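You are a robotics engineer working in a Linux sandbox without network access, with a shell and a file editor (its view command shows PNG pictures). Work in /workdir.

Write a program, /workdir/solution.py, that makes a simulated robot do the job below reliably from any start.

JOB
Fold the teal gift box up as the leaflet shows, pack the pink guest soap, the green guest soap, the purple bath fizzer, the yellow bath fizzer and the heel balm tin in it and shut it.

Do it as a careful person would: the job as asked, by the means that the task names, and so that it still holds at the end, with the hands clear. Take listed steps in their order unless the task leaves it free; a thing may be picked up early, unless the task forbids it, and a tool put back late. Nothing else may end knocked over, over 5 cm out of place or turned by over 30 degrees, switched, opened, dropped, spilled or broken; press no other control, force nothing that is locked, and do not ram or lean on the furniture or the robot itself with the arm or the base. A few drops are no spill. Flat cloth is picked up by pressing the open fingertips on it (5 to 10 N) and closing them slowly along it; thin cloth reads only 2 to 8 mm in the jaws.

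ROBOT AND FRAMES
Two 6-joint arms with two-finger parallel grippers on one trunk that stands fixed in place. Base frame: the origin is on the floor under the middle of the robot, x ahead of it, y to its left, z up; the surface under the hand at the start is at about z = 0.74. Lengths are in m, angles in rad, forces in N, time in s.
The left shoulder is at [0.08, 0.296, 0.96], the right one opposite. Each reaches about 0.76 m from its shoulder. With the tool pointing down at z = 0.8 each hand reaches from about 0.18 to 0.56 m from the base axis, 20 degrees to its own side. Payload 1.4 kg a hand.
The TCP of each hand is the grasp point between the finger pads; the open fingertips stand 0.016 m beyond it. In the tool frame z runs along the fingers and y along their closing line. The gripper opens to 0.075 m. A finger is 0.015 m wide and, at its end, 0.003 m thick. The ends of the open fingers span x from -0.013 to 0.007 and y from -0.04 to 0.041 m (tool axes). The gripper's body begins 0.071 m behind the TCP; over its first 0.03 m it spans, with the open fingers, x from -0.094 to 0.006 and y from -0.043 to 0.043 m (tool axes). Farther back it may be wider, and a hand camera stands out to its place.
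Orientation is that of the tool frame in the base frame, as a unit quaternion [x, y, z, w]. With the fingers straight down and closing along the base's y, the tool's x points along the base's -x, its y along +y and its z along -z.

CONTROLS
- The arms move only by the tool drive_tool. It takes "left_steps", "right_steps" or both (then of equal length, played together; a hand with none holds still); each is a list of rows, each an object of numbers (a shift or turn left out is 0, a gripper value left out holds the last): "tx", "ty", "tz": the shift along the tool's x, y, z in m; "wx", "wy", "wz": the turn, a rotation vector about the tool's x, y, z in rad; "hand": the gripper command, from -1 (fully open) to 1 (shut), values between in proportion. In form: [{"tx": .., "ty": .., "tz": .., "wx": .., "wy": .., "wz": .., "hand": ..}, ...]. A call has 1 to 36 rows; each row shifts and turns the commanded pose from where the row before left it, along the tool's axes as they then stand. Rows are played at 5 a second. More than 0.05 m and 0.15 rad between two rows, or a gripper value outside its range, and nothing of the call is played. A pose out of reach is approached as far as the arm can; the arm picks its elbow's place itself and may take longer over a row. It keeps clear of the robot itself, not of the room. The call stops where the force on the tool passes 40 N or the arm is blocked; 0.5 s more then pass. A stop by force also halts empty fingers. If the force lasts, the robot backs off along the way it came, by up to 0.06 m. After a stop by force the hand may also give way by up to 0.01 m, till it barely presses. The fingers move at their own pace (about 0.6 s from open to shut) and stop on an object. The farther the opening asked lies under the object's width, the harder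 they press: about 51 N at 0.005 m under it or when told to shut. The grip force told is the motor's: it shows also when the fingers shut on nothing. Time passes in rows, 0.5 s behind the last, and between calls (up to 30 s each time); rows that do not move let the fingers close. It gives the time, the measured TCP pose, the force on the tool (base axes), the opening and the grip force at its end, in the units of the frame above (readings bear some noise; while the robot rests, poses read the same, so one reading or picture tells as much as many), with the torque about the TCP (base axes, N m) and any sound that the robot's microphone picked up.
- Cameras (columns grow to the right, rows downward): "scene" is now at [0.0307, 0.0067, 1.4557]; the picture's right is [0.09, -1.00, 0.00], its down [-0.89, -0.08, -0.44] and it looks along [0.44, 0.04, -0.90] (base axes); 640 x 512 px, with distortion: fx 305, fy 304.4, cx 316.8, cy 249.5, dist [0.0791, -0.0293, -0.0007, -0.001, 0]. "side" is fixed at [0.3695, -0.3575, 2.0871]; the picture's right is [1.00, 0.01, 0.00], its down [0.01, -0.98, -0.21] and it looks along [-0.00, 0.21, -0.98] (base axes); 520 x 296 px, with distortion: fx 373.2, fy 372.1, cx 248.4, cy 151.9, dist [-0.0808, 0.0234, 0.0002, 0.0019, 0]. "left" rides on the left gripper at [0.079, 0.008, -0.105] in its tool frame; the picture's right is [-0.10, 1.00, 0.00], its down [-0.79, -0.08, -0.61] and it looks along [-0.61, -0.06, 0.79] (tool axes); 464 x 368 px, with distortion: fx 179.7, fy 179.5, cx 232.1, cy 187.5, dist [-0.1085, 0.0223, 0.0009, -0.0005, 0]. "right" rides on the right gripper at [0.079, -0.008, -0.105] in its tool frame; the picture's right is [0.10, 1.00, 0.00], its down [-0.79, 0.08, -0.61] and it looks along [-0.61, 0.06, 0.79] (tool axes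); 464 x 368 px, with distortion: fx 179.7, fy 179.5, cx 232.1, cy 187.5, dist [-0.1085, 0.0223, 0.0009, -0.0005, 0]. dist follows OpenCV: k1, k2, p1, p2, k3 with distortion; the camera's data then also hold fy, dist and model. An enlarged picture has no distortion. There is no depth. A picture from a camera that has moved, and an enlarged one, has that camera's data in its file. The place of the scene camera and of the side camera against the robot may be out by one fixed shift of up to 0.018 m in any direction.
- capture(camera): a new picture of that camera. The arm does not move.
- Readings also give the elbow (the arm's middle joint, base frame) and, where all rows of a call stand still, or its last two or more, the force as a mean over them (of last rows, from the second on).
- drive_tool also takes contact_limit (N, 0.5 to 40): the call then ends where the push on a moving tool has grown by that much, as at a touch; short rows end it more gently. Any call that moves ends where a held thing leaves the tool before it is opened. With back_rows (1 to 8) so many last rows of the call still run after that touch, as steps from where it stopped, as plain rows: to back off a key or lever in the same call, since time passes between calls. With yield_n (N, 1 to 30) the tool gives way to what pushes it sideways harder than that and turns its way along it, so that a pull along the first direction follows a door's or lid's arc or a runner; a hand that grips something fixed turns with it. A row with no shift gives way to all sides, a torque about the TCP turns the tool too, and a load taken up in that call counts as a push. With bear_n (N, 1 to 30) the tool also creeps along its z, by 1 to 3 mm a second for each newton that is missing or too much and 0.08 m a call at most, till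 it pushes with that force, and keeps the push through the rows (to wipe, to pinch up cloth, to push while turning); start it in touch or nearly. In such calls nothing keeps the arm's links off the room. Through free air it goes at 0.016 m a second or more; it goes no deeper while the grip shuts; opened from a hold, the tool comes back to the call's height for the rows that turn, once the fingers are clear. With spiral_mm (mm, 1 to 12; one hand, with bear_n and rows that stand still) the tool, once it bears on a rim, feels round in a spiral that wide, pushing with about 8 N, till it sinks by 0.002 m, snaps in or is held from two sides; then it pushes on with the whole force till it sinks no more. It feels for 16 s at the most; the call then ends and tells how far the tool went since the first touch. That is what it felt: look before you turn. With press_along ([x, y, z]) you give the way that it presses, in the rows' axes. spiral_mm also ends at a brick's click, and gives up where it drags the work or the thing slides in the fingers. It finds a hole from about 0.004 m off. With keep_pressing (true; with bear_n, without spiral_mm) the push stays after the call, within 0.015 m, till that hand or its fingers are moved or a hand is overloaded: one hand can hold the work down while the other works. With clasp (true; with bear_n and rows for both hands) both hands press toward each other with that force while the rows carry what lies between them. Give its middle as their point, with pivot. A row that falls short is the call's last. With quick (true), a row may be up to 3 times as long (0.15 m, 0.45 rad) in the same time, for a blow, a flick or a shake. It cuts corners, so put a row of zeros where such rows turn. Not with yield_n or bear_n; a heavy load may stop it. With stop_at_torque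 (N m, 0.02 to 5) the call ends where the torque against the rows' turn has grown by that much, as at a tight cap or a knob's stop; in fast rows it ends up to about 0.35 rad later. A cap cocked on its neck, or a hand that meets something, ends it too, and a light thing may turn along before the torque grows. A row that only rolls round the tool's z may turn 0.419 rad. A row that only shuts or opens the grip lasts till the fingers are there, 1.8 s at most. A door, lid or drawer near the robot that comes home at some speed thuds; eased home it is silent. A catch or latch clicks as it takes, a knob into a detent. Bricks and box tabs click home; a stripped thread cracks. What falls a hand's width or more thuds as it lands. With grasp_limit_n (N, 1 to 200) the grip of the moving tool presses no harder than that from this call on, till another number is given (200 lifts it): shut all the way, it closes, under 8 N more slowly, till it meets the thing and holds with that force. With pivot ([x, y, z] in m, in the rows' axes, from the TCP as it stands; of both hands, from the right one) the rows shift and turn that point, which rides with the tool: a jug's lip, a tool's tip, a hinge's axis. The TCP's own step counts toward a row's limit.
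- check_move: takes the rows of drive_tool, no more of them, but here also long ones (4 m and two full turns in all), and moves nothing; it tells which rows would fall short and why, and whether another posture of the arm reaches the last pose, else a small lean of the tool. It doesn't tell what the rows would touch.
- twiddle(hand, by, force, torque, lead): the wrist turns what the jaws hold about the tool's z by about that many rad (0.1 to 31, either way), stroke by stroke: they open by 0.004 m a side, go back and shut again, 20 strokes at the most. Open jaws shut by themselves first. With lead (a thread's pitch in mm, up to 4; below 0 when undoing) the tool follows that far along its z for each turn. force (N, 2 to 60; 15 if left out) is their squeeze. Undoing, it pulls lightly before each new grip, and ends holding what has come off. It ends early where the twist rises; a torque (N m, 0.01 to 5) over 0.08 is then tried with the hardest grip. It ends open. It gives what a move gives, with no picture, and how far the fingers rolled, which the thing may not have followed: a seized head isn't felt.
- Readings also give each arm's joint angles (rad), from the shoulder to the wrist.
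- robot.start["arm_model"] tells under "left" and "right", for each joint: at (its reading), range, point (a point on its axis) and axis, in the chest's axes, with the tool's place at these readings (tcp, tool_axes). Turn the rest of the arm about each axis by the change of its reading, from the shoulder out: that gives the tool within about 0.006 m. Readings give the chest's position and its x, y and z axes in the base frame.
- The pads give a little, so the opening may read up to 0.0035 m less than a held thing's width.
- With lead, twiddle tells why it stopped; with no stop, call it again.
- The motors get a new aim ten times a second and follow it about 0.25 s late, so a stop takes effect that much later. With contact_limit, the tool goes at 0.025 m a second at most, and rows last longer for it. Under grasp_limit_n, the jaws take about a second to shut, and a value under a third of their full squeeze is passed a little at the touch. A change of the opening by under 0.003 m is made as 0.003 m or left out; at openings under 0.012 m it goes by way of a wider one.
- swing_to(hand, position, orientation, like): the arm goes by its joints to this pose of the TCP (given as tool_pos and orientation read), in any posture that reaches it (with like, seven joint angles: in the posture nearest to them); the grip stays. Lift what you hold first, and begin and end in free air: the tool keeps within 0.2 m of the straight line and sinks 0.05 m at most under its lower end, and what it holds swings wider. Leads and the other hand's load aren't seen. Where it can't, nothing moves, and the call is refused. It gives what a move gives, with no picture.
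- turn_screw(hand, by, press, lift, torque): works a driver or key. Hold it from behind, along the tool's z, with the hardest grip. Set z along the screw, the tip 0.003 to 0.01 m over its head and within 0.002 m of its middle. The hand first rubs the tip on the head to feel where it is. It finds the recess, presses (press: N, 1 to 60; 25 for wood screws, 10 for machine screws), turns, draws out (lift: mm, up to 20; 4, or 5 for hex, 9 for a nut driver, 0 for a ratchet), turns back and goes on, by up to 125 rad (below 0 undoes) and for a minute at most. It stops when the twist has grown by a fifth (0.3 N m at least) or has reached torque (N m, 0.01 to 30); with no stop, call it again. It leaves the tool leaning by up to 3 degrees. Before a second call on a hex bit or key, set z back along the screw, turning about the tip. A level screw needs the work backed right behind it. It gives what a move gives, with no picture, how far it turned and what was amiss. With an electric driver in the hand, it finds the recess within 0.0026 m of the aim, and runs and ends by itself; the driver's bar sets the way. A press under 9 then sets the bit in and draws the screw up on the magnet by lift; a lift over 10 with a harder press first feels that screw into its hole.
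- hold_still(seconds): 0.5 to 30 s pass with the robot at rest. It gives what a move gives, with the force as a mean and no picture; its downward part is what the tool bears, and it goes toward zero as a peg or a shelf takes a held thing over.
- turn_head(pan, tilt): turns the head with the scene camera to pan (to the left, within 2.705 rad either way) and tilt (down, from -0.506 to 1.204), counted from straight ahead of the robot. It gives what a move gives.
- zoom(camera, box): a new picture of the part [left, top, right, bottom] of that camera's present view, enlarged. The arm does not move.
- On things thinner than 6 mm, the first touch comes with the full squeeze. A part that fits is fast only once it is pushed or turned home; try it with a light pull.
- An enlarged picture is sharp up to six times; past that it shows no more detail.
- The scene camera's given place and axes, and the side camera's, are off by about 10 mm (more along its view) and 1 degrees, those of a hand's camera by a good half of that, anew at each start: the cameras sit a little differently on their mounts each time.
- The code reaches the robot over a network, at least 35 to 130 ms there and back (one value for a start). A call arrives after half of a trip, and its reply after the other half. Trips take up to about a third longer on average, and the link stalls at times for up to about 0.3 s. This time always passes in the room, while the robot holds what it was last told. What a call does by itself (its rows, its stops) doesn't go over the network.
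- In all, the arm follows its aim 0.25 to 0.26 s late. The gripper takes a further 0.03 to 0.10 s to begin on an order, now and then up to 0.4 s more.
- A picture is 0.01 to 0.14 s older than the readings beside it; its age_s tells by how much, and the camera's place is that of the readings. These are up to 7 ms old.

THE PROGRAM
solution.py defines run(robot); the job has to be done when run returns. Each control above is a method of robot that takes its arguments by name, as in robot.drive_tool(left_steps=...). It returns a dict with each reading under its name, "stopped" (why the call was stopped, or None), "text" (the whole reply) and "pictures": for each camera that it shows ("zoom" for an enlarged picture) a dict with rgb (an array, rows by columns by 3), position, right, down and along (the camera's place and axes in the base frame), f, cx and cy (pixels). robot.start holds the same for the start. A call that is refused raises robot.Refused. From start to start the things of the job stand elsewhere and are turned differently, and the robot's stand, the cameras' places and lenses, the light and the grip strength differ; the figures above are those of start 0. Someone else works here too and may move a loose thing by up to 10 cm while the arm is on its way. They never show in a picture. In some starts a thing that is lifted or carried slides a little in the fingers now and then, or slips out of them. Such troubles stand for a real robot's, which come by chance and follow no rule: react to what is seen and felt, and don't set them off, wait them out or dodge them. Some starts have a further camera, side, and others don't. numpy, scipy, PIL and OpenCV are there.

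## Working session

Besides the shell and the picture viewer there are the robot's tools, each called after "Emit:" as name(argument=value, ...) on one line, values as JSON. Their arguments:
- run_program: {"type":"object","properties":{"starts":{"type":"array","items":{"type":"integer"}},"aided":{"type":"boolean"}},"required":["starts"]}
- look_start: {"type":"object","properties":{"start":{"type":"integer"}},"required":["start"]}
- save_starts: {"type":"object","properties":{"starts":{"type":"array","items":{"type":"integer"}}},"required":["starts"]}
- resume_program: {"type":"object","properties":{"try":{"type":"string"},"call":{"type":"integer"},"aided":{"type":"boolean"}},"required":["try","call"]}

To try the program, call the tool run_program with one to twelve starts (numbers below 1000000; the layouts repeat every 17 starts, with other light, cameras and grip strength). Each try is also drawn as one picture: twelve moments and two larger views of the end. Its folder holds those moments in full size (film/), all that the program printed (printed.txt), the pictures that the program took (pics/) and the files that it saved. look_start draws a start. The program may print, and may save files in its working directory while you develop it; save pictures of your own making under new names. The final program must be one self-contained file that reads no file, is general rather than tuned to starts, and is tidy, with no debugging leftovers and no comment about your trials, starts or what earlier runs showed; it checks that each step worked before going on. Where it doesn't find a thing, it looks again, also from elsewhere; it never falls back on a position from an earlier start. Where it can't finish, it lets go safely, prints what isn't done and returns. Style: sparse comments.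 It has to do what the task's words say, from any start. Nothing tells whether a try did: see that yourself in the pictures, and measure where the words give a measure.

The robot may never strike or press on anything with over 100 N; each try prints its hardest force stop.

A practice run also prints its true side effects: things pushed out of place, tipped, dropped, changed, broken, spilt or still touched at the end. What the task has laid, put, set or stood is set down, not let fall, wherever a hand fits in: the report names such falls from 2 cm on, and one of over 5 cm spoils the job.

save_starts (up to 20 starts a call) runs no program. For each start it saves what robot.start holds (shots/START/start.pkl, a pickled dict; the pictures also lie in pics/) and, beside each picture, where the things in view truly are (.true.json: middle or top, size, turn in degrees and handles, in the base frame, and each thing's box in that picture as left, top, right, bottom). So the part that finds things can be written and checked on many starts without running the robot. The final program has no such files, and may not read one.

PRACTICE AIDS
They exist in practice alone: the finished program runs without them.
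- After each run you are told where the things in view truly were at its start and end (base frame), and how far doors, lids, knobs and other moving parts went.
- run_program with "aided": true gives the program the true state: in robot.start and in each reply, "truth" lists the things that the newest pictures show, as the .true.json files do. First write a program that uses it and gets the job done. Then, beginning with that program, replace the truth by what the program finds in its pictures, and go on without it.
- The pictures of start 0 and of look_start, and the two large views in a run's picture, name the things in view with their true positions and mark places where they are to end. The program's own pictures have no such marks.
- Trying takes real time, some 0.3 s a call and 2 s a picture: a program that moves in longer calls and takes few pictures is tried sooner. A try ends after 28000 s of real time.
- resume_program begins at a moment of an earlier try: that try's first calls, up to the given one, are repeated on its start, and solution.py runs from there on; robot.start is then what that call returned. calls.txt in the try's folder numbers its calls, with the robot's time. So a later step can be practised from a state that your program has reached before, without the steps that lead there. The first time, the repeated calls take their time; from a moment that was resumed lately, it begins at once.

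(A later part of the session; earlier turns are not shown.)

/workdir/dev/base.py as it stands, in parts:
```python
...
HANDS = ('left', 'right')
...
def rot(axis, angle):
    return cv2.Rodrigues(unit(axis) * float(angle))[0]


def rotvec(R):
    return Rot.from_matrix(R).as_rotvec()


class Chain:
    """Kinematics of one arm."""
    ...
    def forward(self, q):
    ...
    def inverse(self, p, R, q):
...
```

View /workdir/pics/m.png

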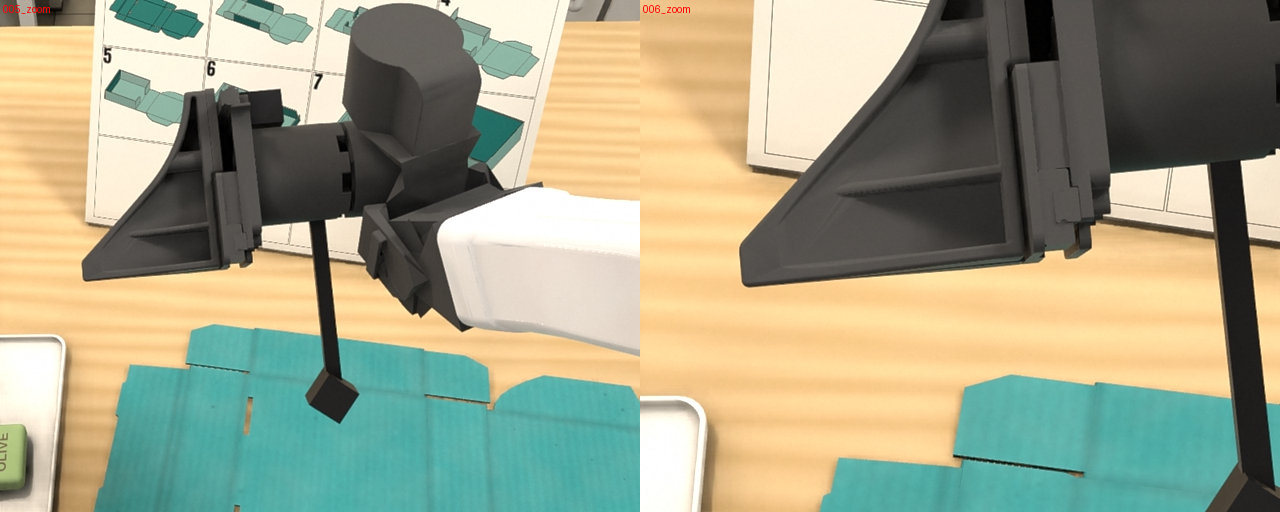

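View /workdir/pics/m2.png

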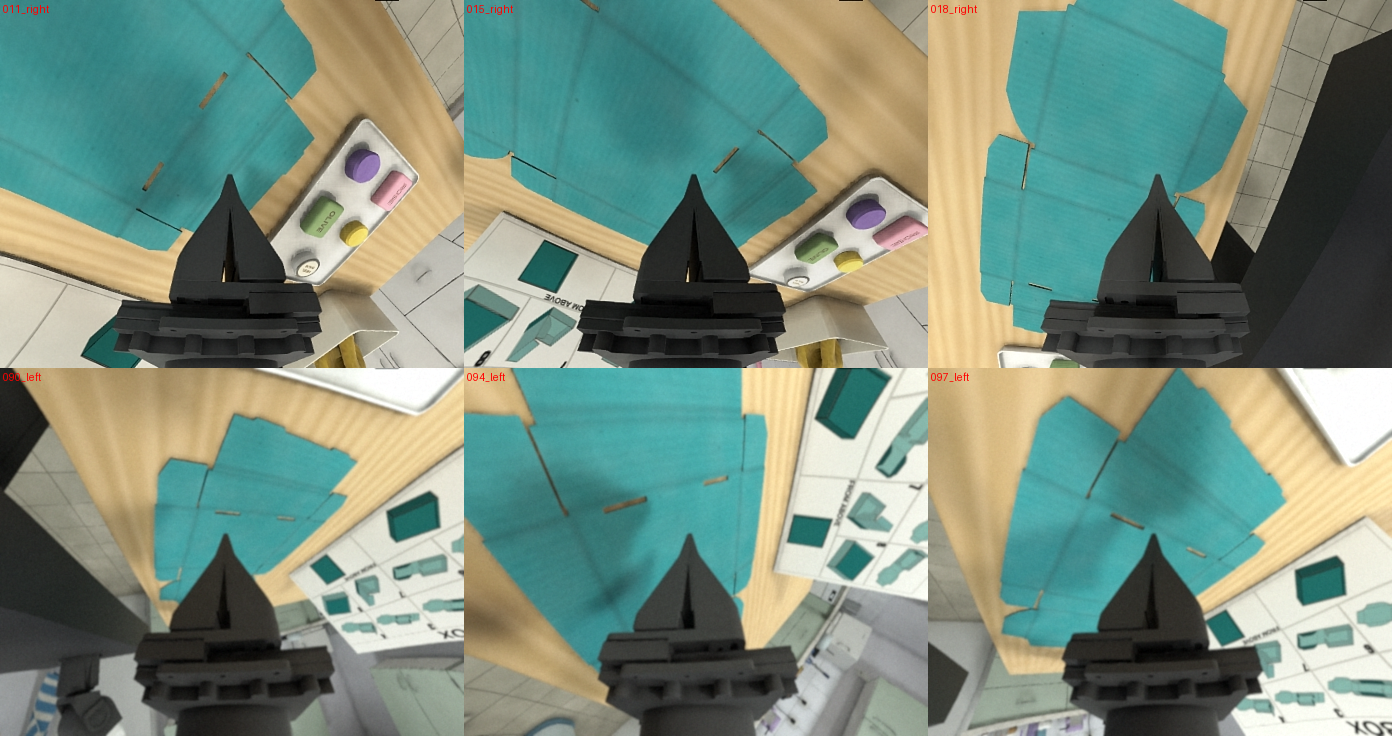

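```bash
cd /workdir
cat > dev/flatfit.py <<'E'
import sys; sys.path.insert(0,'/workdir/dev')
from base import *
import pickle
from scipy.optimize import least_squares
from scipy.ndimage import map_coordinates
np.set_printoptions(suppress=True,linewidth=200,precision=2)
HALF=np.array([(0,190.3),(31,190.3),(33,193.3),(66,193.3),(68,190.3),(86,190.3),(89,139.4),(93.8,139),(130,139),(140,119),(140,80),(143,80),(143,-80),(140,-80),(140,-119),(130,-139),(93.8,-139),(88,-140.5),(104,-148),(117,-163),(130.2,-188),(130.2,-265),(88,-281),(88,-288),(82,-288),(70.5,-331),(0,-331)])/1000
def outline(HALF=HALF,step=0.004):
    P,N,I=[],[],[]
    for k,(a,b) in enumerate(zip(HALF[:-1],HALF[1:])):
        L=np.linalg.norm(b-a)
        if L<0.01: continue
        n=int((L-0.004)/step)+1
        for t in np.linspace(0.003/L,1-0.003/L,n):
            for s in(1,-1):
                p=a+(b-a)*t; d=(b-a)/L
                P.append([s*p[0],p[1],0]); N.append([-s*d[1],d[0],0]); I.append((k,t))
    return np.array(P),np.array(N),np.array(I)
def project(c,P,pos,R):
    d=(P-pos)@R; z=np.maximum(d[:,2],1e-3); x,y=d[:,0]/z,d[:,1]/z
    r2=x*x+y*y
    ok=(d[:,2]>0.02)&(r2<4)
    if 'dist' in c:
        k1,k2,p1,p2,k3=c['dist']; k=1+k1*r2+k2*r2*r2
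        x,y=x*k+2*p1*x*y+p2*(r2+2*x*x),y*k+p1*(r2+2*y*y)+2*p2*x*y
    return np.c_[c['cx']+c['f']*x,c['cy']+c.get('fy',c['f'])*y],ok
def campose(c):
    u,_,vt=np.linalg.svd(np.c_[c['right'],c['down'],c['along']]); return np.array(c['position']),u@vt
def fit(c,P,N,ranges=(25,18,12,8,5,3,3),off=0.0):
    im=c['rgb'].astype('f4'); H,W=im.shape[:2]
    T=im[...,2]-im[...,0]; Tn=T/(im[...,2]+im[...,0]+10)
    p0,R0=campose(c); x=np.zeros(6)
    def pose(x): return p0+x[:3],cv2.Rodrigues(x[3:])[0]@R0
    for rg in ranges:
        uv,ok=project(c,P,*pose(x)); tg=np.cross(N,[0,0,1])
        t=project(c,P+1e-4*tg,*pose(x))[0]-uv; n=np.c_[t[:,1],-t[:,0]]; n/=np.linalg.norm(n,axis=1)[:,None]+1e-12
        sc=((project(c,P+1e-3*N,*pose(x))[0]-uv)*n).sum(1); n*=np.sign(sc)[:,None]
        s=np.arange(-rg-3,rg+3.01,0.5)
        U=uv[:,None]+s[None,:,None]*n[:,None]-off
        pr=map_coordinates(T,[U[...,1],U[...,0]],order=1,cval=0); pn=map_coordinates(Tn,[U[...,1],U[...,0]],order=1,cval=0)
        g=(pr[:,4:-8]-pr[:,8:-4]); good=(pn[:,:-12]>0.12)&(pn[:,12:]<-0.08)
        gg=g*good; k=np.clip(gg.argmax(1),1,g.shape[1]-2); i=np.arange(len(k))
        ok&=gg[i,k]>15
        a,b,d=g[i,k-1],g[i,k],g[i,k+1]
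        sub=np.clip(0.5*(a-d)/np.minimum(a-2*b+d,-1e-6),-1,1)
        obs=uv+(s[k+6]+0.5*sub)[:,None]*n
        f=lambda x:np.r_[((project(c,P[ok],*pose(x))[0]-obs[ok])*n[ok]).sum(1),x[:3]/0.01*rg/6,x[3:]/0.1*rg/6]
        x=least_squares(f,x,loss='cauchy',f_scale=max(0.4,rg/6),x_scale=0.01).x
    res=f(x)[:-6]
    return pose(x),ok,res,np.abs(sc)
if __name__=='__main__':
    L=pickle.load(open(sys.argv[1]+'/log.pkl','rb'))
    T={t['name']:t for t in L[0]['r']['truth']}
    b=T['teal gift box']; d=np.array(T['teal gift box inner wall']['centre'])-T['teal gift box back wall']['centre']
    Rb=rot([0,0,1],np.arctan2(-d[0],d[1])); P,N,I=outline()
    P=P@Rb.T+[b['centre'][0],b['centre'][1],0.743]; N=N@Rb.T
    out=[]; edge={}
    for e in L:
        r=e['r']
        if 'left_tool_pos' in r: last=r
        for cam,c in r.get('pictures',{}).items():
            if cam=='side': continue
            (p,R),ok,res,sc=fit(c,P,N)
            p0,R0=campose(c)
            if cam in HANDS:
                tp=np.array(last[cam+'_tool_pos']); dR=R@R0.T
                print(cam,ok.sum(),round(np.median(abs(res)),2),'dcam',(p-p0)*1000,'drot(tool)',np.degrees(Rot.from_quat(last[cam+'_orientation']).inv().apply(rotvec(dR))),'dtcp',(p+dR@(tp-p0)-tp)*1000)
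                out.append((cam,p,R,p0,R0,{k:v for k,v in last.items() if k!='pictures'},ok.sum(),np.median(abs(res))))
            elif ok.sum()>150:
                if len(out)%8==0: print('   ',cam,ok.sum(),round(np.median(abs(res)),2),(p-p0)*1000,np.degrees(rotvec(R@R0.T)))
                for (k,t),v in zip(I[ok],-res/sc[ok]): edge.setdefault(int(k),[]).append((t,v))
    for k in sorted(edge):
        v=np.array(edge[k]); print(HALF[k]*1000,HALF[k+1]*1000,round(np.median(v[v[:,0]<0.5,1]),2),round(np.median(v[v[:,0]>=0.5,1]),2))
    pickle.dump(out,open(sys.argv[1]+'/fits.pkl','wb'))
E
python3 dev/flatfit.py runs/005_start0
```

```text
    scene 291 0.15 [ 21.74 -21.56  -7.86] [ 0.35  0.75 -0.47]
right 346 0.2 dcam [ 9.75 -4.06 -2.77] drot(tool) [0.87 3.29 0.78] dtcp [ 3.67 -6.68 -7.37]
left 248 0.13 dcam [ 1.07 12.55  1.08] drot(tool) [ 0.64 -1.22  1.62] dtcp [3.07 9.15 2.87]
right 117 0.24 dcam [ 9.14 -5.63 -5.5 ] drot(tool) [-0.87  3.25  1.05] dtcp [ 2.92 -7.89 -8.7 ]
right 171 0.23 dcam [  9.51 -10.03  -3.47] drot(tool) [-0.52  3.8   0.53] dtcp [  3.15 -12.49  -8.89]
right 249 0.17 dcam [  6.98 -10.3  -10.2 ] drot(tool) [-3.84  0.02 -0.44] dtcp [ -0.69 -11.23  -9.58]
right 187 0.15 dcam [  5.99 -11.7  -12.03] drot(tool) [-4.11 -0.21  0.42] dtcp [ -0.56 -14.16 -10.81]
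right 272 0.09 dcam [  1.12   2.7  -10.7 ] drot(tool) [-3.67 -1.05  1.78] dtcp [-2.16  4.85 -7.23]
right 125 0.08 dcam [  3.03 -13.72  -6.83] drot(tool) [-3.65 -0.22  1.24] dtcp [ -1.21 -13.8   -3.94]
    zoom 226 0.2 [ 23.75 -28.62  -5.35] [ 0.49  1.12 -0.4 ]
right 201 0.17 dcam [  4.41  -3.51 -11.27] drot(tool) [-3.76  1.65  0.56] dtcp [ -1.41  -1.99 -15.  ]
right 133 0.09 dcam [  5.24 -11.36 -11.73] drot(tool) [-3.53  1.22  1.41] dtcp [  1.29 -14.39 -13.12]
right 321 0.1 dcam [9.58 3.7  0.22] drot(tool) [-2.42  2.77  1.24] dtcp [5.12 8.67 0.77]
right 237 0.11 dcam [14.77  5.2  -0.26] drot(tool) [-0.94  3.08  2.04] dtcp [11.46 11.14 -1.62]
right 206 0.17 dcam [ 7.38 -7.38 -3.26] drot(tool) [-1.65  3.07  1.07] dtcp [ 1.34 -8.7  -6.61]
right 162 0.13 dcam [ 6.99 -0.1  -3.23] drot(tool) [-0.92  3.32  0.67] dtcp [ 0.72  2.54 -6.53]
right 191 0.12 dcam [ 4.45 -3.92 -4.46] drot(tool) [-1.22  3.03  2.02] dtcp [-0.05 -4.5  -9.43]
right 170 0.11 dcam [ 7.16 -7.28 -6.85] drot(tool) [ 1.97  2.21 -0.69] dtcp [  2.9   -8.03 -11.01]
    zoom 258 0.22 [ 22.87 -28.78  -5.44] [ 0.5   1.06 -0.4 ]
right 133 0.08 dcam [ 5.26 -2.37 -7.68] drot(tool) [-1.15  3.51 -0.1 ] dtcp [  1.75   0.18 -14.8 ]
right 187 0.14 dcam [ 8.93 -6.08 -6.38] drot(tool) [ 0.83  3.13 -0.01] dtcp [  4.35  -9.65 -11.07]
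right 267 0.1 dcam [ 5.66 -3.61 -4.91] drot(tool) [-2.03  3.16 -0.18] dtcp [-0.74 -1.95 -9.78]
right 157 0.14 dcam [  2.67  -6.13 -15.13] drot(tool) [-4.21 -0.35  2.14] dtcp [ -2.2   -7.04 -14.15]
right 162 0.09 dcam [ 6.87 -3.87 -6.71] drot(tool) [2.14 2.02 0.25] dtcp [  1.6   -3.38 -10.44]
right 179 0.22 dcam [ 8.97  0.79 -6.03] drot(tool) [1.66 1.51 2.11] dtcp [ 3.34 -1.72 -9.17]
right 161 0.12 dcam [  0.18  -5.15 -13.53] drot(tool) [-3.55 -1.3   1.48] dtcp [ -4.39  -4.75 -10.23]
right 193 0.15 dcam [  7.2  -13.14  -9.5 ] drot(tool) [-3.64  0.42  0.12] dtcp [  1.46 -16.45  -9.16]
    zoom 222 0.17 [ 21.07 -31.01  -6.48] [ 0.65  0.9  -0.34]
left 278 0.19 dcam [5.2  1.6  0.57] drot(tool) [-0.45 -1.24  1.82] dtcp [ 3.62 -0.13  2.55]
left 172 0.14 dcam [ 4.11 -1.04 -1.65] drot(tool) [-0.51 -0.84  1.44] dtcp [ 2.53 -2.21 -1.51]
left 264 0.16 dcam [ 4.89  3.05 -2.25] drot(tool) [-0.08 -0.89  1.77] dtcp [ 3.53  0.73 -1.18]
left 252 0.11 dcam [ 5.09  4.16 -2.11] drot(tool) [-0.08 -0.62  1.9 ] dtcp [ 3.61  2.16 -1.02]
left 202 0.14 dcam [ 5.08 -0.98  0.17] drot(tool) [-1.16 -1.22  2.19] dtcp [ 4.02 -1.91  2.31]
left 216 0.14 dcam [ 4.91  4.62 -4.11] drot(tool) [ 0.54 -0.67  1.11] dtcp [ 4.41  1.75 -4.1 ]
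left 256 0.14 dcam [-1.75  5.37 -3.15] drot(tool) [-0.19  0.11  1.41] dtcp [-1.52  3.77 -3.38]
left 194 0.16 dcam [-2.    6.28 -4.54] drot(tool) [-0.49  0.23  1.42] dtcp [-2.03  5.13 -5.03]
    zoom 334 0.28 [ 20.27 -28.12  -8.97] [ 0.42  0.78 -0.41]
left 172 0.17 dcam [ 4.88 -4.62 -8.14] drot(tool) [-0.42 -1.09  1.64] dtcp [ 2.73 -5.92 -7.14]
left 223 0.13 dcam [-1.14 -3.96 -5.56] drot(tool) [-1.67 -0.73  1.72] dtcp [-1.32 -5.22 -4.82]
left 222 0.16 dcam [ 2.06 -2.99 -5.29] drot(tool) [-1.56 -1.3   1.69] dtcp [ 2.02 -5.22 -3.81]
left 277 0.12 dcam [ 4.86  3.95 -2.49] drot(tool) [ 0.07 -0.5   1.55] dtcp [ 3.76  1.81 -2.09]
left 146 0.09 dcam [-5.28 -8.71  0.7 ] drot(tool) [-1.28 -0.26  2.33] dtcp [-5.62 -7.89  0.54]
left 303 0.19 dcam [-1.07  7.8  -2.68] drot(tool) [ 0.21 -0.29  2.05] dtcp [-0.42  4.83 -1.63]
left 227 0.15 dcam [ 5.74  0.74 -3.53] drot(tool) [ 0.03 -0.29  1.4 ] dtcp [ 4.31 -0.69 -3.67]
left 149 0.21 dcam [-3.66 -7.4  -8.73] drot(tool) [-1.05 -0.28  1.19] dtcp [-3.84 -7.84 -8.65]
    zoom 315 0.29 [ 21.23 -28.59  -7.76] [ 0.48  0.88 -0.4 ]
left 185 0.17 dcam [-0.6  -8.84 -6.09] drot(tool) [-1.02 -0.75  1.77] dtcp [-1.91 -9.24 -5.43]
left 245 0.14 dcam [-2.48 -7.63 -0.52] drot(tool) [-1.57 -0.44  2.3 ] dtcp [-2.92 -7.5  -0.09]
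left 199 0.12 dcam [ 5.46 -2.35 -7.28] drot(tool) [-0.66 -1.16  1.7 ] dtcp [ 5.07 -4.17 -5.41]
left 191 0.2 dcam [ 1.47 -0.37 -5.91] drot(tool) [-1.04 -0.91  1.18] dtcp [ 0.89 -2.05 -5.41]
left 239 0.19 dcam [ 1.34 -6.86 -6.98] drot(tool) [-0.48 -0.94  1.49] dtcp [-0.86 -7.26 -6.6 ]
left 168 0.17 dcam [ 6.12 -0.21 -6.37] drot(tool) [ 0.09 -1.43  1.5 ] dtcp [ 4.39 -3.36 -5.03]
[  0.  190.3] [ 31.  190.3] -0.19 -0.17
[ 33.  193.3] [ 66.  193.3] -0.19 -0.23
[ 68.  190.3] [ 86.  190.3] -0.21 -0.22
[ 86.  190.3] [ 89.  139.4] 0.08 0.08
[ 93.8 139. ] [130. 139.] 0.11 0.1
[130. 139.] [140. 119.] 0.89 0.86
[140. 119.] [140.  80.] 1.02 1.01
[143.  80.] [143. -80.] -0.11 -0.15
[140. -80.] [ 140. -119.] 0.95 0.95
[ 140. -119.] [ 130. -139.] 0.49 0.45
[ 130. -139.] [  93.8 -139. ] -0.44 -0.51
[  88.  -140.5] [ 104. -148.] 0.84 0.73
[ 104. -148.] [ 117. -163.] 0.12 0.1
[ 117. -163.] [ 130.2 -188. ] 0.01 0.03
[ 130.2 -188. ] [ 130.2 -265. ] 0.04 0.0
[ 130.2 -265. ] [  88. -281.] 0.11 0.14
[  82. -288.] [  70.5 -331. ] 0.42 0.2
[  70.5 -331. ] [   0. -331.] -0.15 0.0
```

```bash
cd /workdir; cat > dev/errfit.py <<'E'
import sys; sys.path.insert(0,'/workdir/dev')
from flatfit import *
L=pickle.load(open(sys.argv[1]+'/log.pkl','rb')); s=L[0]['r']
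F=pickle.load(open(sys.argv[1]+'/fits.pkl','rb'))
def grav(ch,q):
    p,R,P,A=ch.forward(q)
    com=[(P[1]+P[2])/2,(P[2]+P[3])/2,P[4],P[5],p+R@[-0.04,0,-0.08]]; m=[1.47,0.98,0.47,0.40,0.65]
    return np.array([sum(np.cross(com[k]-P[j],[0,0,-9.81*m[k]])@A[j] for k in range(max(j-1,0),5)) for j in range(6)])
for h in HANDS:
    ch=Chain(s['arm_model'][h],np.array(s['chest position']))
    D=[f for f in F if f[0]==h]
    Q=[];
    for _,p,R,p0,R0,r,n,res in D:
        q=np.array(r[h+'_joint angles'])[ch.keep]
        tp=np.array(r[h+'_tool_pos']); TR=Rot.from_quat(r[h+'_orientation']).as_matrix()
        q1,_=ch.inverse(tp,TR,q); dR=R@R0.T
        q2,_=ch.inverse(p+dR@(tp-p0),dR@TR,q)
        print(h[0],np.round((ch.forward(q)[0]-tp)*1000,1),'q',q,'dq',np.degrees(q2-q1),'tau',grav(ch,q)[1:])
E
python3 dev/errfit.py runs/005_start0
```

```text
l [ 0.2 -0.1  0.1] q [0.21 0.14 1.56 1.45 1.57 0.21] dq [-1.79 -0.79  0.04 -0.54 -0.44 -3.4 ] tau [ 6.24  5.1   0.16  0.01 -0.  ]
l [ 0.   0.  -0.5] q [ 0.93  0.29  2.09  0.31  1.59 -0.36] dq [-0.27 -0.76  0.84 -1.4  -0.16 -2.09] tau [ 7.52  5.08  0.92 -0.02  0.  ]
l [ 0.1  0.1 -0.2] q [ 1.17  0.87  1.48  0.46  2.17 -0.58] dq [-0.06  0.03  0.77 -2.01 -0.08 -2.17] tau [11.35  4.97  0.7  -0.38  0.02]
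l [-0.2  0.2 -0.1] q [ 0.93  0.76  1.5   0.67  1.72 -0.04] dq [-0.22 -0.32  0.97 -1.58 -0.02 -2.13] tau [10.79  5.01  0.53 -0.1   0.  ]
l [-0.  -0.4  0.2] q [1.16 0.68 1.59 0.38 1.79 0.34] dq [-0.24 -0.25  0.92 -1.29  0.17 -2.24] tau [10.7   5.46  0.99 -0.13  0.  ]
l [0.7 0.3 0.5] q [ 0.63  0.88  1.19  0.64  1.23 -0.81] dq [-0.04 -0.91  1.75 -2.6  -0.13 -1.64] tau [12.16  5.72  0.9   0.19  0.  ]
l [ 0. -0. -0.] q [0.98 0.94 1.16 1.37 1.73 0.42] dq [-0.56 -0.28  1.15 -1.77 -0.04 -1.77] tau [11.09  4.33 -0.43 -0.09  0.01]
l [ 0.1 -0.2  0.3] q [1.11 0.98 0.93 1.23 1.67 1.48] dq [-0.05 -0.57  1.84 -1.06 -0.09 -1.44] tau [12.08  5.13  0.18 -0.04  0.  ]
l [-0.1 -0.3  0.4] q [1.18 0.95 1.09 1.05 1.88 1.56] dq [-0.09 -0.32  1.73 -0.91 -0.23 -1.35] tau [11.93  5.1   0.26 -0.18 -0.  ]
l [ 0.2 -0.1 -0.1] q [ 1.21  1.14  0.81  1.25  1.75 -0.67] dq [-0.04  0.78 -0.16 -1.76 -0.35 -1.87] tau [12.61  4.99  0.06 -0.14  0.  ]
l [0.3 0.2 0.2] q [ 0.95  0.91  1.2   1.03  1.58 -1.32] dq [ 0.43 -0.96  2.85 -3.68 -0.31 -1.31] tau [11.56  4.93  0.18 -0.03  0.  ]
l [ 0.2  0.7 -0.5] q [ 0.78  1.04  0.91  1.22  1.6  -1.05] dq [ 0.22 -1.32  3.13 -3.8  -0.37 -1.52] tau [12.26  5.05  0.12 -0.04 -0.  ]
l [0.5 0.4 0.3] q [1.03 0.85 1.22 0.92 1.81 0.29] dq [-0.33 -0.2   0.91 -1.29  0.04 -2.  ] tau [11.53  5.22  0.42 -0.16  0.  ]
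l [ 0.2  0.2 -0.3] q [ 1.05  0.82  1.41  0.63  0.93 -1.72] dq [ 0.92 -0.49  1.54 -3.23 -0.18 -0.33] tau [11.3   5.18  0.64  0.38  0.01]
l [-0.5 -0.  -0.1] q [0.84 0.73 1.4  0.85 1.45 0.99] dq [-0.21 -0.79  1.66 -1.17  0.09 -2.22] tau [10.74  5.18  0.46  0.1  -0.01]
l [ 0.1 -0.   0.1] q [1.16 1.2  0.57 1.28 1.89 0.22] dq [-0.28  0.7  -0.49 -0.61  0.   -1.78] tau [13.1   5.29  0.32 -0.21  0.01]
l [ 0.1 -0.1 -0.4] q [ 1.24  1.02  1.05  1.24  1.88 -1.34] dq [ 0.75  0.92  0.03 -1.86 -0.16 -0.76] tau [11.85  4.69 -0.12 -0.23 -0.  ]
l [-0.   0.1  0. ] q [ 1.18  0.97  1.08  1.16  1.75 -1.21] dq [ 0.58  0.77 -0.44 -1.47 -0.39 -1.4 ] tau [11.8   4.87  0.05 -0.14 -0.  ]
l [-0.  -0.3  0.4] q [ 0.91  0.85  1.14  0.98  1.19 -1.57] dq [ 0.66 -1.1   2.42 -3.27 -0.33 -0.96] tau [11.67  5.38  0.48  0.23  0.  ]
l [ 0.6  0.4 -0.1] q [ 0.98  1.09  0.76  1.21  1.39 -0.3 ] dq [-0.01  0.23  0.63 -2.18  0.27 -1.47] tau [12.68  5.27  0.3   0.12 -0.  ]
l [ 0.5 -0.1 -0. ] q [ 1.07  0.89  1.34  0.86  2.17 -0.78] dq [ 0.16 -0.38  2.18 -3.35  0.09 -1.92] tau [11.32  4.82  0.26 -0.4   0.01]
l [-0.4 -0.3 -0.1] q [ 1.3   0.98  1.16  1.02  1.98 -1.01] dq [ 0.26  1.01 -0.63 -1.26 -0.54 -1.59] tau [11.8   4.83  0.13 -0.3   0.01]
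l [0.  0.3 0. ] q [ 1.    0.9   1.29  1.15  1.69 -0.36] dq [-0.31  0.16  0.4  -1.9  -0.55 -1.96] tau [11.    4.45 -0.18 -0.09  0.  ]
r [-0.3  0.  -0.1] q [0.63 0.42 1.42 1.28 1.56 0.62] dq [-1.7   2.97 -2.03  2.27 -1.17 -0.98] tau [ 8.61  5.16  0.19  0.02 -0.  ]
r [ 0.  -0.1  0. ] q [0.65 1.13 0.82 1.32 1.38 0.16] dq [-1.39  5.12 -6.89  5.17 -1.13 -0.96] tau [12.44  4.87 -0.06  0.13 -0.  ]
r [ 0.1  0.1 -0.2] q [0.69 0.59 1.73 0.78 1.65 0.32] dq [-2.5   2.93 -2.    2.39 -1.67 -1.76] tau [ 9.23  4.57  0.23 -0.04  0.  ]
r [ 0.1 -0.   0. ] q [ 0.47  0.18  2.35  0.71  1.9  -1.22] dq [-2.99  3.31 -1.13  0.67 -0.87 -2.38] tau [ 5.25  3.73 -0.01 -0.24  0.  ]
r [-0.   0.5 -0.4] q [ 0.54  1.09  0.81  1.29  1.68 -1.47] dq [-1.55  4.51 -6.11  5.5  -0.47 -0.7 ] tau [12.49  5.06  0.1  -0.1  -0.  ]
r [ 0.2 -0.3  0.2] q [-0.2   0.51  1.8   1.    1.18 -1.52] dq [ 0.1   3.71 -3.07  3.24 -1.27  0.34] tau [ 8.34  4.28 -0.11  0.24 -0.  ]
r [ 0.4 -0.   0.3] q [ 0.66  0.5   1.96  1.11  1.45 -1.13] dq [-2.84  2.17 -0.43  1.83 -0.43 -1.72] tau [ 7.38  3.36 -0.59  0.05 -0.01]
r [-0.   0.2 -0.1] q [ 0.15  0.24  2.16  0.39  1.6  -0.77] dq [-1.17  4.08 -2.45  2.15 -1.92 -0.49] tau [ 6.89  4.93  0.77 -0.04  0.01]
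r [-0.1  0.1 -0.6] q [ 0.88  0.36  1.98  0.72  1.47 -0.96] dq [-2.33  2.75 -0.4   1.52 -1.1  -1.33] tau [7.55 4.62 0.32 0.05 0.  ]
r [0.4 0.1 0.2] q [-0.39  0.7   1.7   1.29  1.3  -0.15] dq [ 0.65  3.05 -2.95  2.96 -2.35  0.88] tau [ 8.74  3.34 -0.79  0.15 -0.01]
r [-0.1  0.2  0.1] q [-0.67  0.56  1.94  0.94  1.06  0.31] dq [ 1.87  3.03 -2.4   1.35 -2.47  2.56] tau [ 7.97  3.49 -0.35  0.33 -0.01]
r [-0.   0.  -0.2] q [0.56 0.44 1.87 0.9  1.5  0.02] dq [-2.21  2.9  -1.7   2.05 -1.48 -1.42] tau [ 8.    4.41  0.04  0.05 -0.  ]
r [-0.2  0.1 -0.1] q [-0.06  0.85  1.28  1.17  1.59  0.24] dq [-0.36  3.91 -4.52  3.6  -1.63  0.31] tau [10.88  4.57 -0.14 -0.    0.  ]
r [0.2 0.2 0.1] q [0.43 0.14 2.41 0.33 1.2  0.06] dq [-1.79  4.18 -1.99  1.73 -1.78 -1.08] tau [ 5.47  4.29  0.61  0.24 -0.01]
r [-0.1 -0.4 -0.1] q [0.43 0.81 1.21 1.05 1.94 1.08] dq [-1.42  3.55 -3.81  2.7  -1.06 -1.15] tau [11.25  5.15  0.29 -0.23  0.  ]
r [-0.   0.4 -0.2] q [-0.03  0.38  2.06  0.28  1.78  0.18] dq [-0.83  4.16 -3.18  2.19 -2.06 -0.26] tau [ 7.99  4.86  0.86 -0.13  0.  ]
r [-0.4  0.2 -0.5] q [0.69 0.81 1.25 1.06 1.89 0.52] dq [-1.64  3.33 -3.05  2.47 -0.81 -0.74] tau [11.1   5.02  0.2  -0.2   0.01]
r [ 0.1  0.4 -0.1] q [ 0.15  0.12  2.43  0.53  1.79 -0.09] dq [-1.65  4.39 -1.99  0.68 -1.76 -1.17] tau [ 4.92  3.92  0.25 -0.15  0.01]
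r [-0.1 -0.3 -0.4] q [ 0.41  0.88  1.1   1.    1.19 -1.43] dq [-0.98  5.03 -6.39  6.21 -1.04 -0.62] tau [11.82  5.36  0.46  0.23  0.  ]
r [-0.2 -0.3  0.1] q [0.21 0.56 1.82 0.62 1.61 1.15] dq [-0.97  3.52 -3.1   2.34 -1.08 -0.63] tau [ 9.08  4.59  0.41 -0.   -0.  ]
r [-0.2 -0.2 -0.3] q [0.37 0.62 1.77 0.64 1.22 0.98] dq [-0.61  3.22 -2.89  2.25 -0.41  0.65] tau [ 9.4   4.51  0.35  0.26 -0.01]
r [-0.1 -0.2 -0.2] q [ 0.29  0.18  2.32  0.72  1.31 -1.61] dq [-1.48  4.09 -1.64  1.71 -0.93 -1.05] tau [ 5.36  3.86  0.03  0.15 -0.  ]
r [ 0.5  0.3 -0.1] q [ 0.7   0.73  1.51  0.98  1.83 -1.28] dq [-2.12  2.14 -1.17  2.2  -0.38 -1.11] tau [10.15  4.55  0.03 -0.2   0.  ]
```

```bash
cd /workdir; cat > dev/errfit2.py <<'E'
import sys; sys.path.insert(0,'/workdir/dev')
from flatfit import *
L=pickle.load(open(sys.argv[1]+'/log.pkl','rb')); s=L[0]['r']
F=pickle.load(open(sys.argv[1]+'/fits.pkl','rb'))
def grav(ch,q):
    p,R,P,A=ch.forward(q)
    com=[(P[1]+P[2])/2,(P[2]+P[3])/2,P[4],P[5],p+R@[-0.04,0,-0.08]]; m=[1.47,0.98,0.47,0.40,0.65]
    return np.array([sum(np.cross(com[k]-P[j],[0,0,-9.81*m[k]])@A[j] for k in range(max(j-1,0),5)) for j in range(6)])
for h in HANDS:
    ch=Chain(s['arm_model'][h],np.array(s['chest position']))
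    D=[f for f in F if f[0]==h]
    blocks={k:[] for k in('off','base','mount','comp','back','dir','link')}; Y=[]; qp=None
    for _,p,R,p0,R0,r,n,res in D:
        q=np.array(r[h+'_joint angles'])[ch.keep]
        tp=np.array(r[h+'_tool_pos']); TR=Rot.from_quat(r[h+'_orientation']).as_matrix()
        dR=R@R0.T; Y.append(np.r_[p+dR@(tp-p0)-tp,rotvec(dR)])
        _,_,P,A=ch.forward(q); J=np.vstack([np.cross(A,tp-P).T,A.T]); tau=grav(ch,q); E=np.eye(3)
        blocks['off'].append(J*0.03)
        blocks['base'].append(np.c_[np.vstack([E,0*E])*0.01,np.vstack([np.cross(E,tp-P[0]).T,E])[:,:2]*0.02])
        blocks['mount'].append(np.c_[np.vstack([TR,0*E])*0.005,np.vstack([np.cross(TR.T,tp-p0).T,TR])*0.012])
        blocks['comp'].append((J*tau*[0,0.002,0.002,0.01,0.01,0])[:,1:5])
        blocks['back'].append((J*np.tanh(tau/0.1))[:,3:5]*0.005)
        blocks['dir'].append(J*(np.sign(q-qp) if qp is not None else 0)*0.005); qp=q
        blocks['link'].append(np.vstack([np.c_[P[2]-P[1],P[3]-P[2]],np.zeros((3,2))])*0.01)
    Y=np.array(Y); W=np.array([1/0.001]*3+[1/0.004]*3)
    for use in (['off','mount'],['off','mount','base'],['off','mount','comp'],['off','mount','base','comp'],['off','mount','base','comp','back'],['off','mount','base','comp','dir'],['off','mount','base','comp','link'],list(blocks)):
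        A=np.concatenate([np.array(blocks[k]) for k in use],2)
        def sol(idx):
            a=(A[idx]*W[:,None]).reshape(-1,A.shape[2]); y=(Y[idx]*W).ravel()
            return np.linalg.solve(a.T@a+np.eye(a.shape[1]),a.T@y)
        n=len(Y); loo=np.array([Y[i]-A[i]@sol(np.arange(n)!=i) for i in range(n)])
        print(h,use,'LOO mm',loo[1:,:3].std(0)*1000,'deg',np.degrees(loo[1:,3:].std(0)))
    x=sol(np.arange(n)); k=0
    for b in blocks: m=np.array(blocks[b]).shape[2]; print('   ',b,x[k:k+m]); k+=m
E
python3 dev/errfit2.py runs/005_start0
```

```text
left ['off', 'mount'] LOO mm [1.13 1.52 1.7 ] deg [0.27 0.31 0.2 ]
left ['off', 'mount', 'base'] LOO mm [1.11 1.35 0.86] deg [0.23 0.26 0.14]
left ['off', 'mount', 'comp'] LOO mm [1.   1.53 1.35] deg [0.3  0.31 0.2 ]
left ['off', 'mount', 'base', 'comp'] LOO mm [0.93 1.28 0.95] deg [0.22 0.26 0.14]
left ['off', 'mount', 'base', 'comp', 'back'] LOO mm [0.93 1.28 0.97] deg [0.22 0.26 0.14]
left ['off', 'mount', 'base', 'comp', 'dir'] LOO mm [1.02 1.34 0.88] deg [0.23 0.27 0.13]
left ['off', 'mount', 'base', 'comp', 'link'] LOO mm [1.03 1.02 0.8 ] deg [0.19 0.27 0.14]
left ['off', 'base', 'mount', 'comp', 'back', 'dir', 'link'] LOO mm [1.06 1.   0.75] deg [0.19 0.28 0.12]
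    off [-0.28  0.23 -0.01 -1.08 -0.7  -1.14]
    base [-0.9   0.56  0.36 -0.05 -0.75]
    mount [-0.63  0.71  0.53 -1.01 -0.24  0.24]
    comp [0.48 0.74 0.23 0.01]
    back [0.36 0.3 ]
    dir [-0.28  0.01  0.19  0.05 -0.1  -0.02]
    link [1.08 1.35]
right ['off', 'mount'] LOO mm [3.52 5.51 1.99] deg [0.38 0.4  0.25]
right ['off', 'mount', 'base'] LOO mm [1.03 1.14 0.95] deg [0.29 0.27 0.23]
right ['off', 'mount', 'comp'] LOO mm [2.88 5.65 1.53] deg [0.46 0.47 0.26]
right ['off', 'mount', 'base', 'comp'] LOO mm [0.81 1.13 0.97] deg [0.25 0.27 0.23]
right ['off', 'mount', 'base', 'comp', 'back'] LOO mm [0.81 1.13 0.97] deg [0.24 0.27 0.23]
right ['off', 'mount', 'base', 'comp', 'dir'] LOO mm [0.84 1.12 0.99] deg [0.26 0.26 0.18]
right ['off', 'mount', 'base', 'comp', 'link'] LOO mm [0.86 1.15 1.02] deg [0.25 0.27 0.23]
right ['off', 'base', 'mount', 'comp', 'back', 'dir', 'link'] LOO mm [0.99 1.06 1.03] deg [0.24 0.26 0.18]
    off [-0.11  0.05  0.36  1.51 -0.52  0.3 ]
    base [ 1.52 -0.36  0.04  0.13 -0.5 ]
    mount [ 0.08  0.32  1.42 -0.96 -0.21  0.03]
    comp [0.4  0.31 0.22 0.44]
    back [ 0.5  -0.28]
    dir [-0.4   0.26  0.24 -0.23 -0.17  0.06]
    link [-0.64  0.85]
```

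```bash
cd /workdir
python3 - <<'E'
import pickle,numpy as np,cv2,sys
sys.path.insert(0,'dev')
from flatfit import *
ims=[]
for s in (0,1,2,4,6,7):
    st=pickle.load(open(f'shots/{s}/start.pkl','rb'))
    ims.append(cv2.resize(st['pictures']['right']['rgb'][140:220,150:310],None,fx=3,fy=3,interpolation=cv2.INTER_CUBIC))
    c=st['pictures']['right']; p,R=campose(c); T=Rot.from_quat(st['right_orientation']).as_matrix()
    print(s,T.T@(p-st['right_tool_pos'])*1000,T.T@R[:,2],c['f'],c['rgb'].shape,st['pictures']['scene']['f'],st['pictures']['scene']['rgb'].shape,st['pictures']['scene']['position'])
cv2.imwrite('pics/m.png',np.vstack([np.hstack(ims[:3]),np.hstack(ims[3:])])[...,::-1])
# mount plate corners
st=pickle.load(open('shots/0/start.pkl','rb'))
def ray(c,uv):
    K=np.array([[c['f'],0,c['cx']],[0,c['fy'],c['cy']],[0,0,1]]); n=cv2.undistortPoints(np.array([[uv]],float),K,c['dist'])[0,0]
    p,R=campose(c); return p,R@[n[0],n[1],1]
for z in (0.80,0.83,0.86,0.89):
    print(z,[ (lambda p,d:(p+d*(z-p[2])/d[2])[:2])(*ray(st['pictures'][c],uv)) for c,uv in (('scene',(83,317)),('scene',(570,358)),('scene',(15,474)),('side',(191,249)),('side',(112,249)))])
E
```

```text
0 [  79.87   -8.05 -106.09] [-0.61  0.06  0.79] 179.7 (368, 464, 3) 305.0 (512, 640, 3) [0.03 0.01 1.46]
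1 [  79.28   -8.32 -105.98] [-0.61  0.06  0.79] 179.7 (368, 464, 3) 255.6 (512, 640, 3) [ 0.03 -0.03  1.46]
2 [  79.06   -7.7  -106.  ] [-0.61  0.06  0.79] 179.7 (368, 464, 3) 322.4 (512, 640, 3) [ 0.03 -0.03  1.46]
4 [  78.89   -7.94 -106.44] [-0.61  0.06  0.79] 179.7 (368, 464, 3) 275.4 (512, 640, 3) [ 0.04 -0.    1.46]
6 [  79.02   -8.06 -105.33] [-0.61  0.06  0.79] 179.7 (368, 464, 3) 282.1 (512, 640, 3) [ 0.04 -0.01  1.46]
7 [  79.25   -7.42 -105.69] [-0.61  0.06  0.79] 179.7 (368, 464, 3) 277.5 (512, 640, 3) [ 0.04 -0.01  1.46]
0.8 [array([0.15, 0.51]), array([ 0.16, -0.48]), array([-0.11,  0.51]), array([ 0.18, -0.42]), array([-0.09, -0.43])]
0.83 [array([0.15, 0.48]), array([ 0.15, -0.46]), array([-0.11,  0.48]), array([ 0.18, -0.42]), array([-0.08, -0.43])]
0.86 [array([0.14, 0.46]), array([ 0.15, -0.44]), array([-0.1 ,  0.46]), array([ 0.19, -0.42]), array([-0.07, -0.43])]
0.89 [array([0.14, 0.44]), array([ 0.14, -0.42]), array([-0.09,  0.44]), array([ 0.19, -0.42]), array([-0.06, -0.42])]
```

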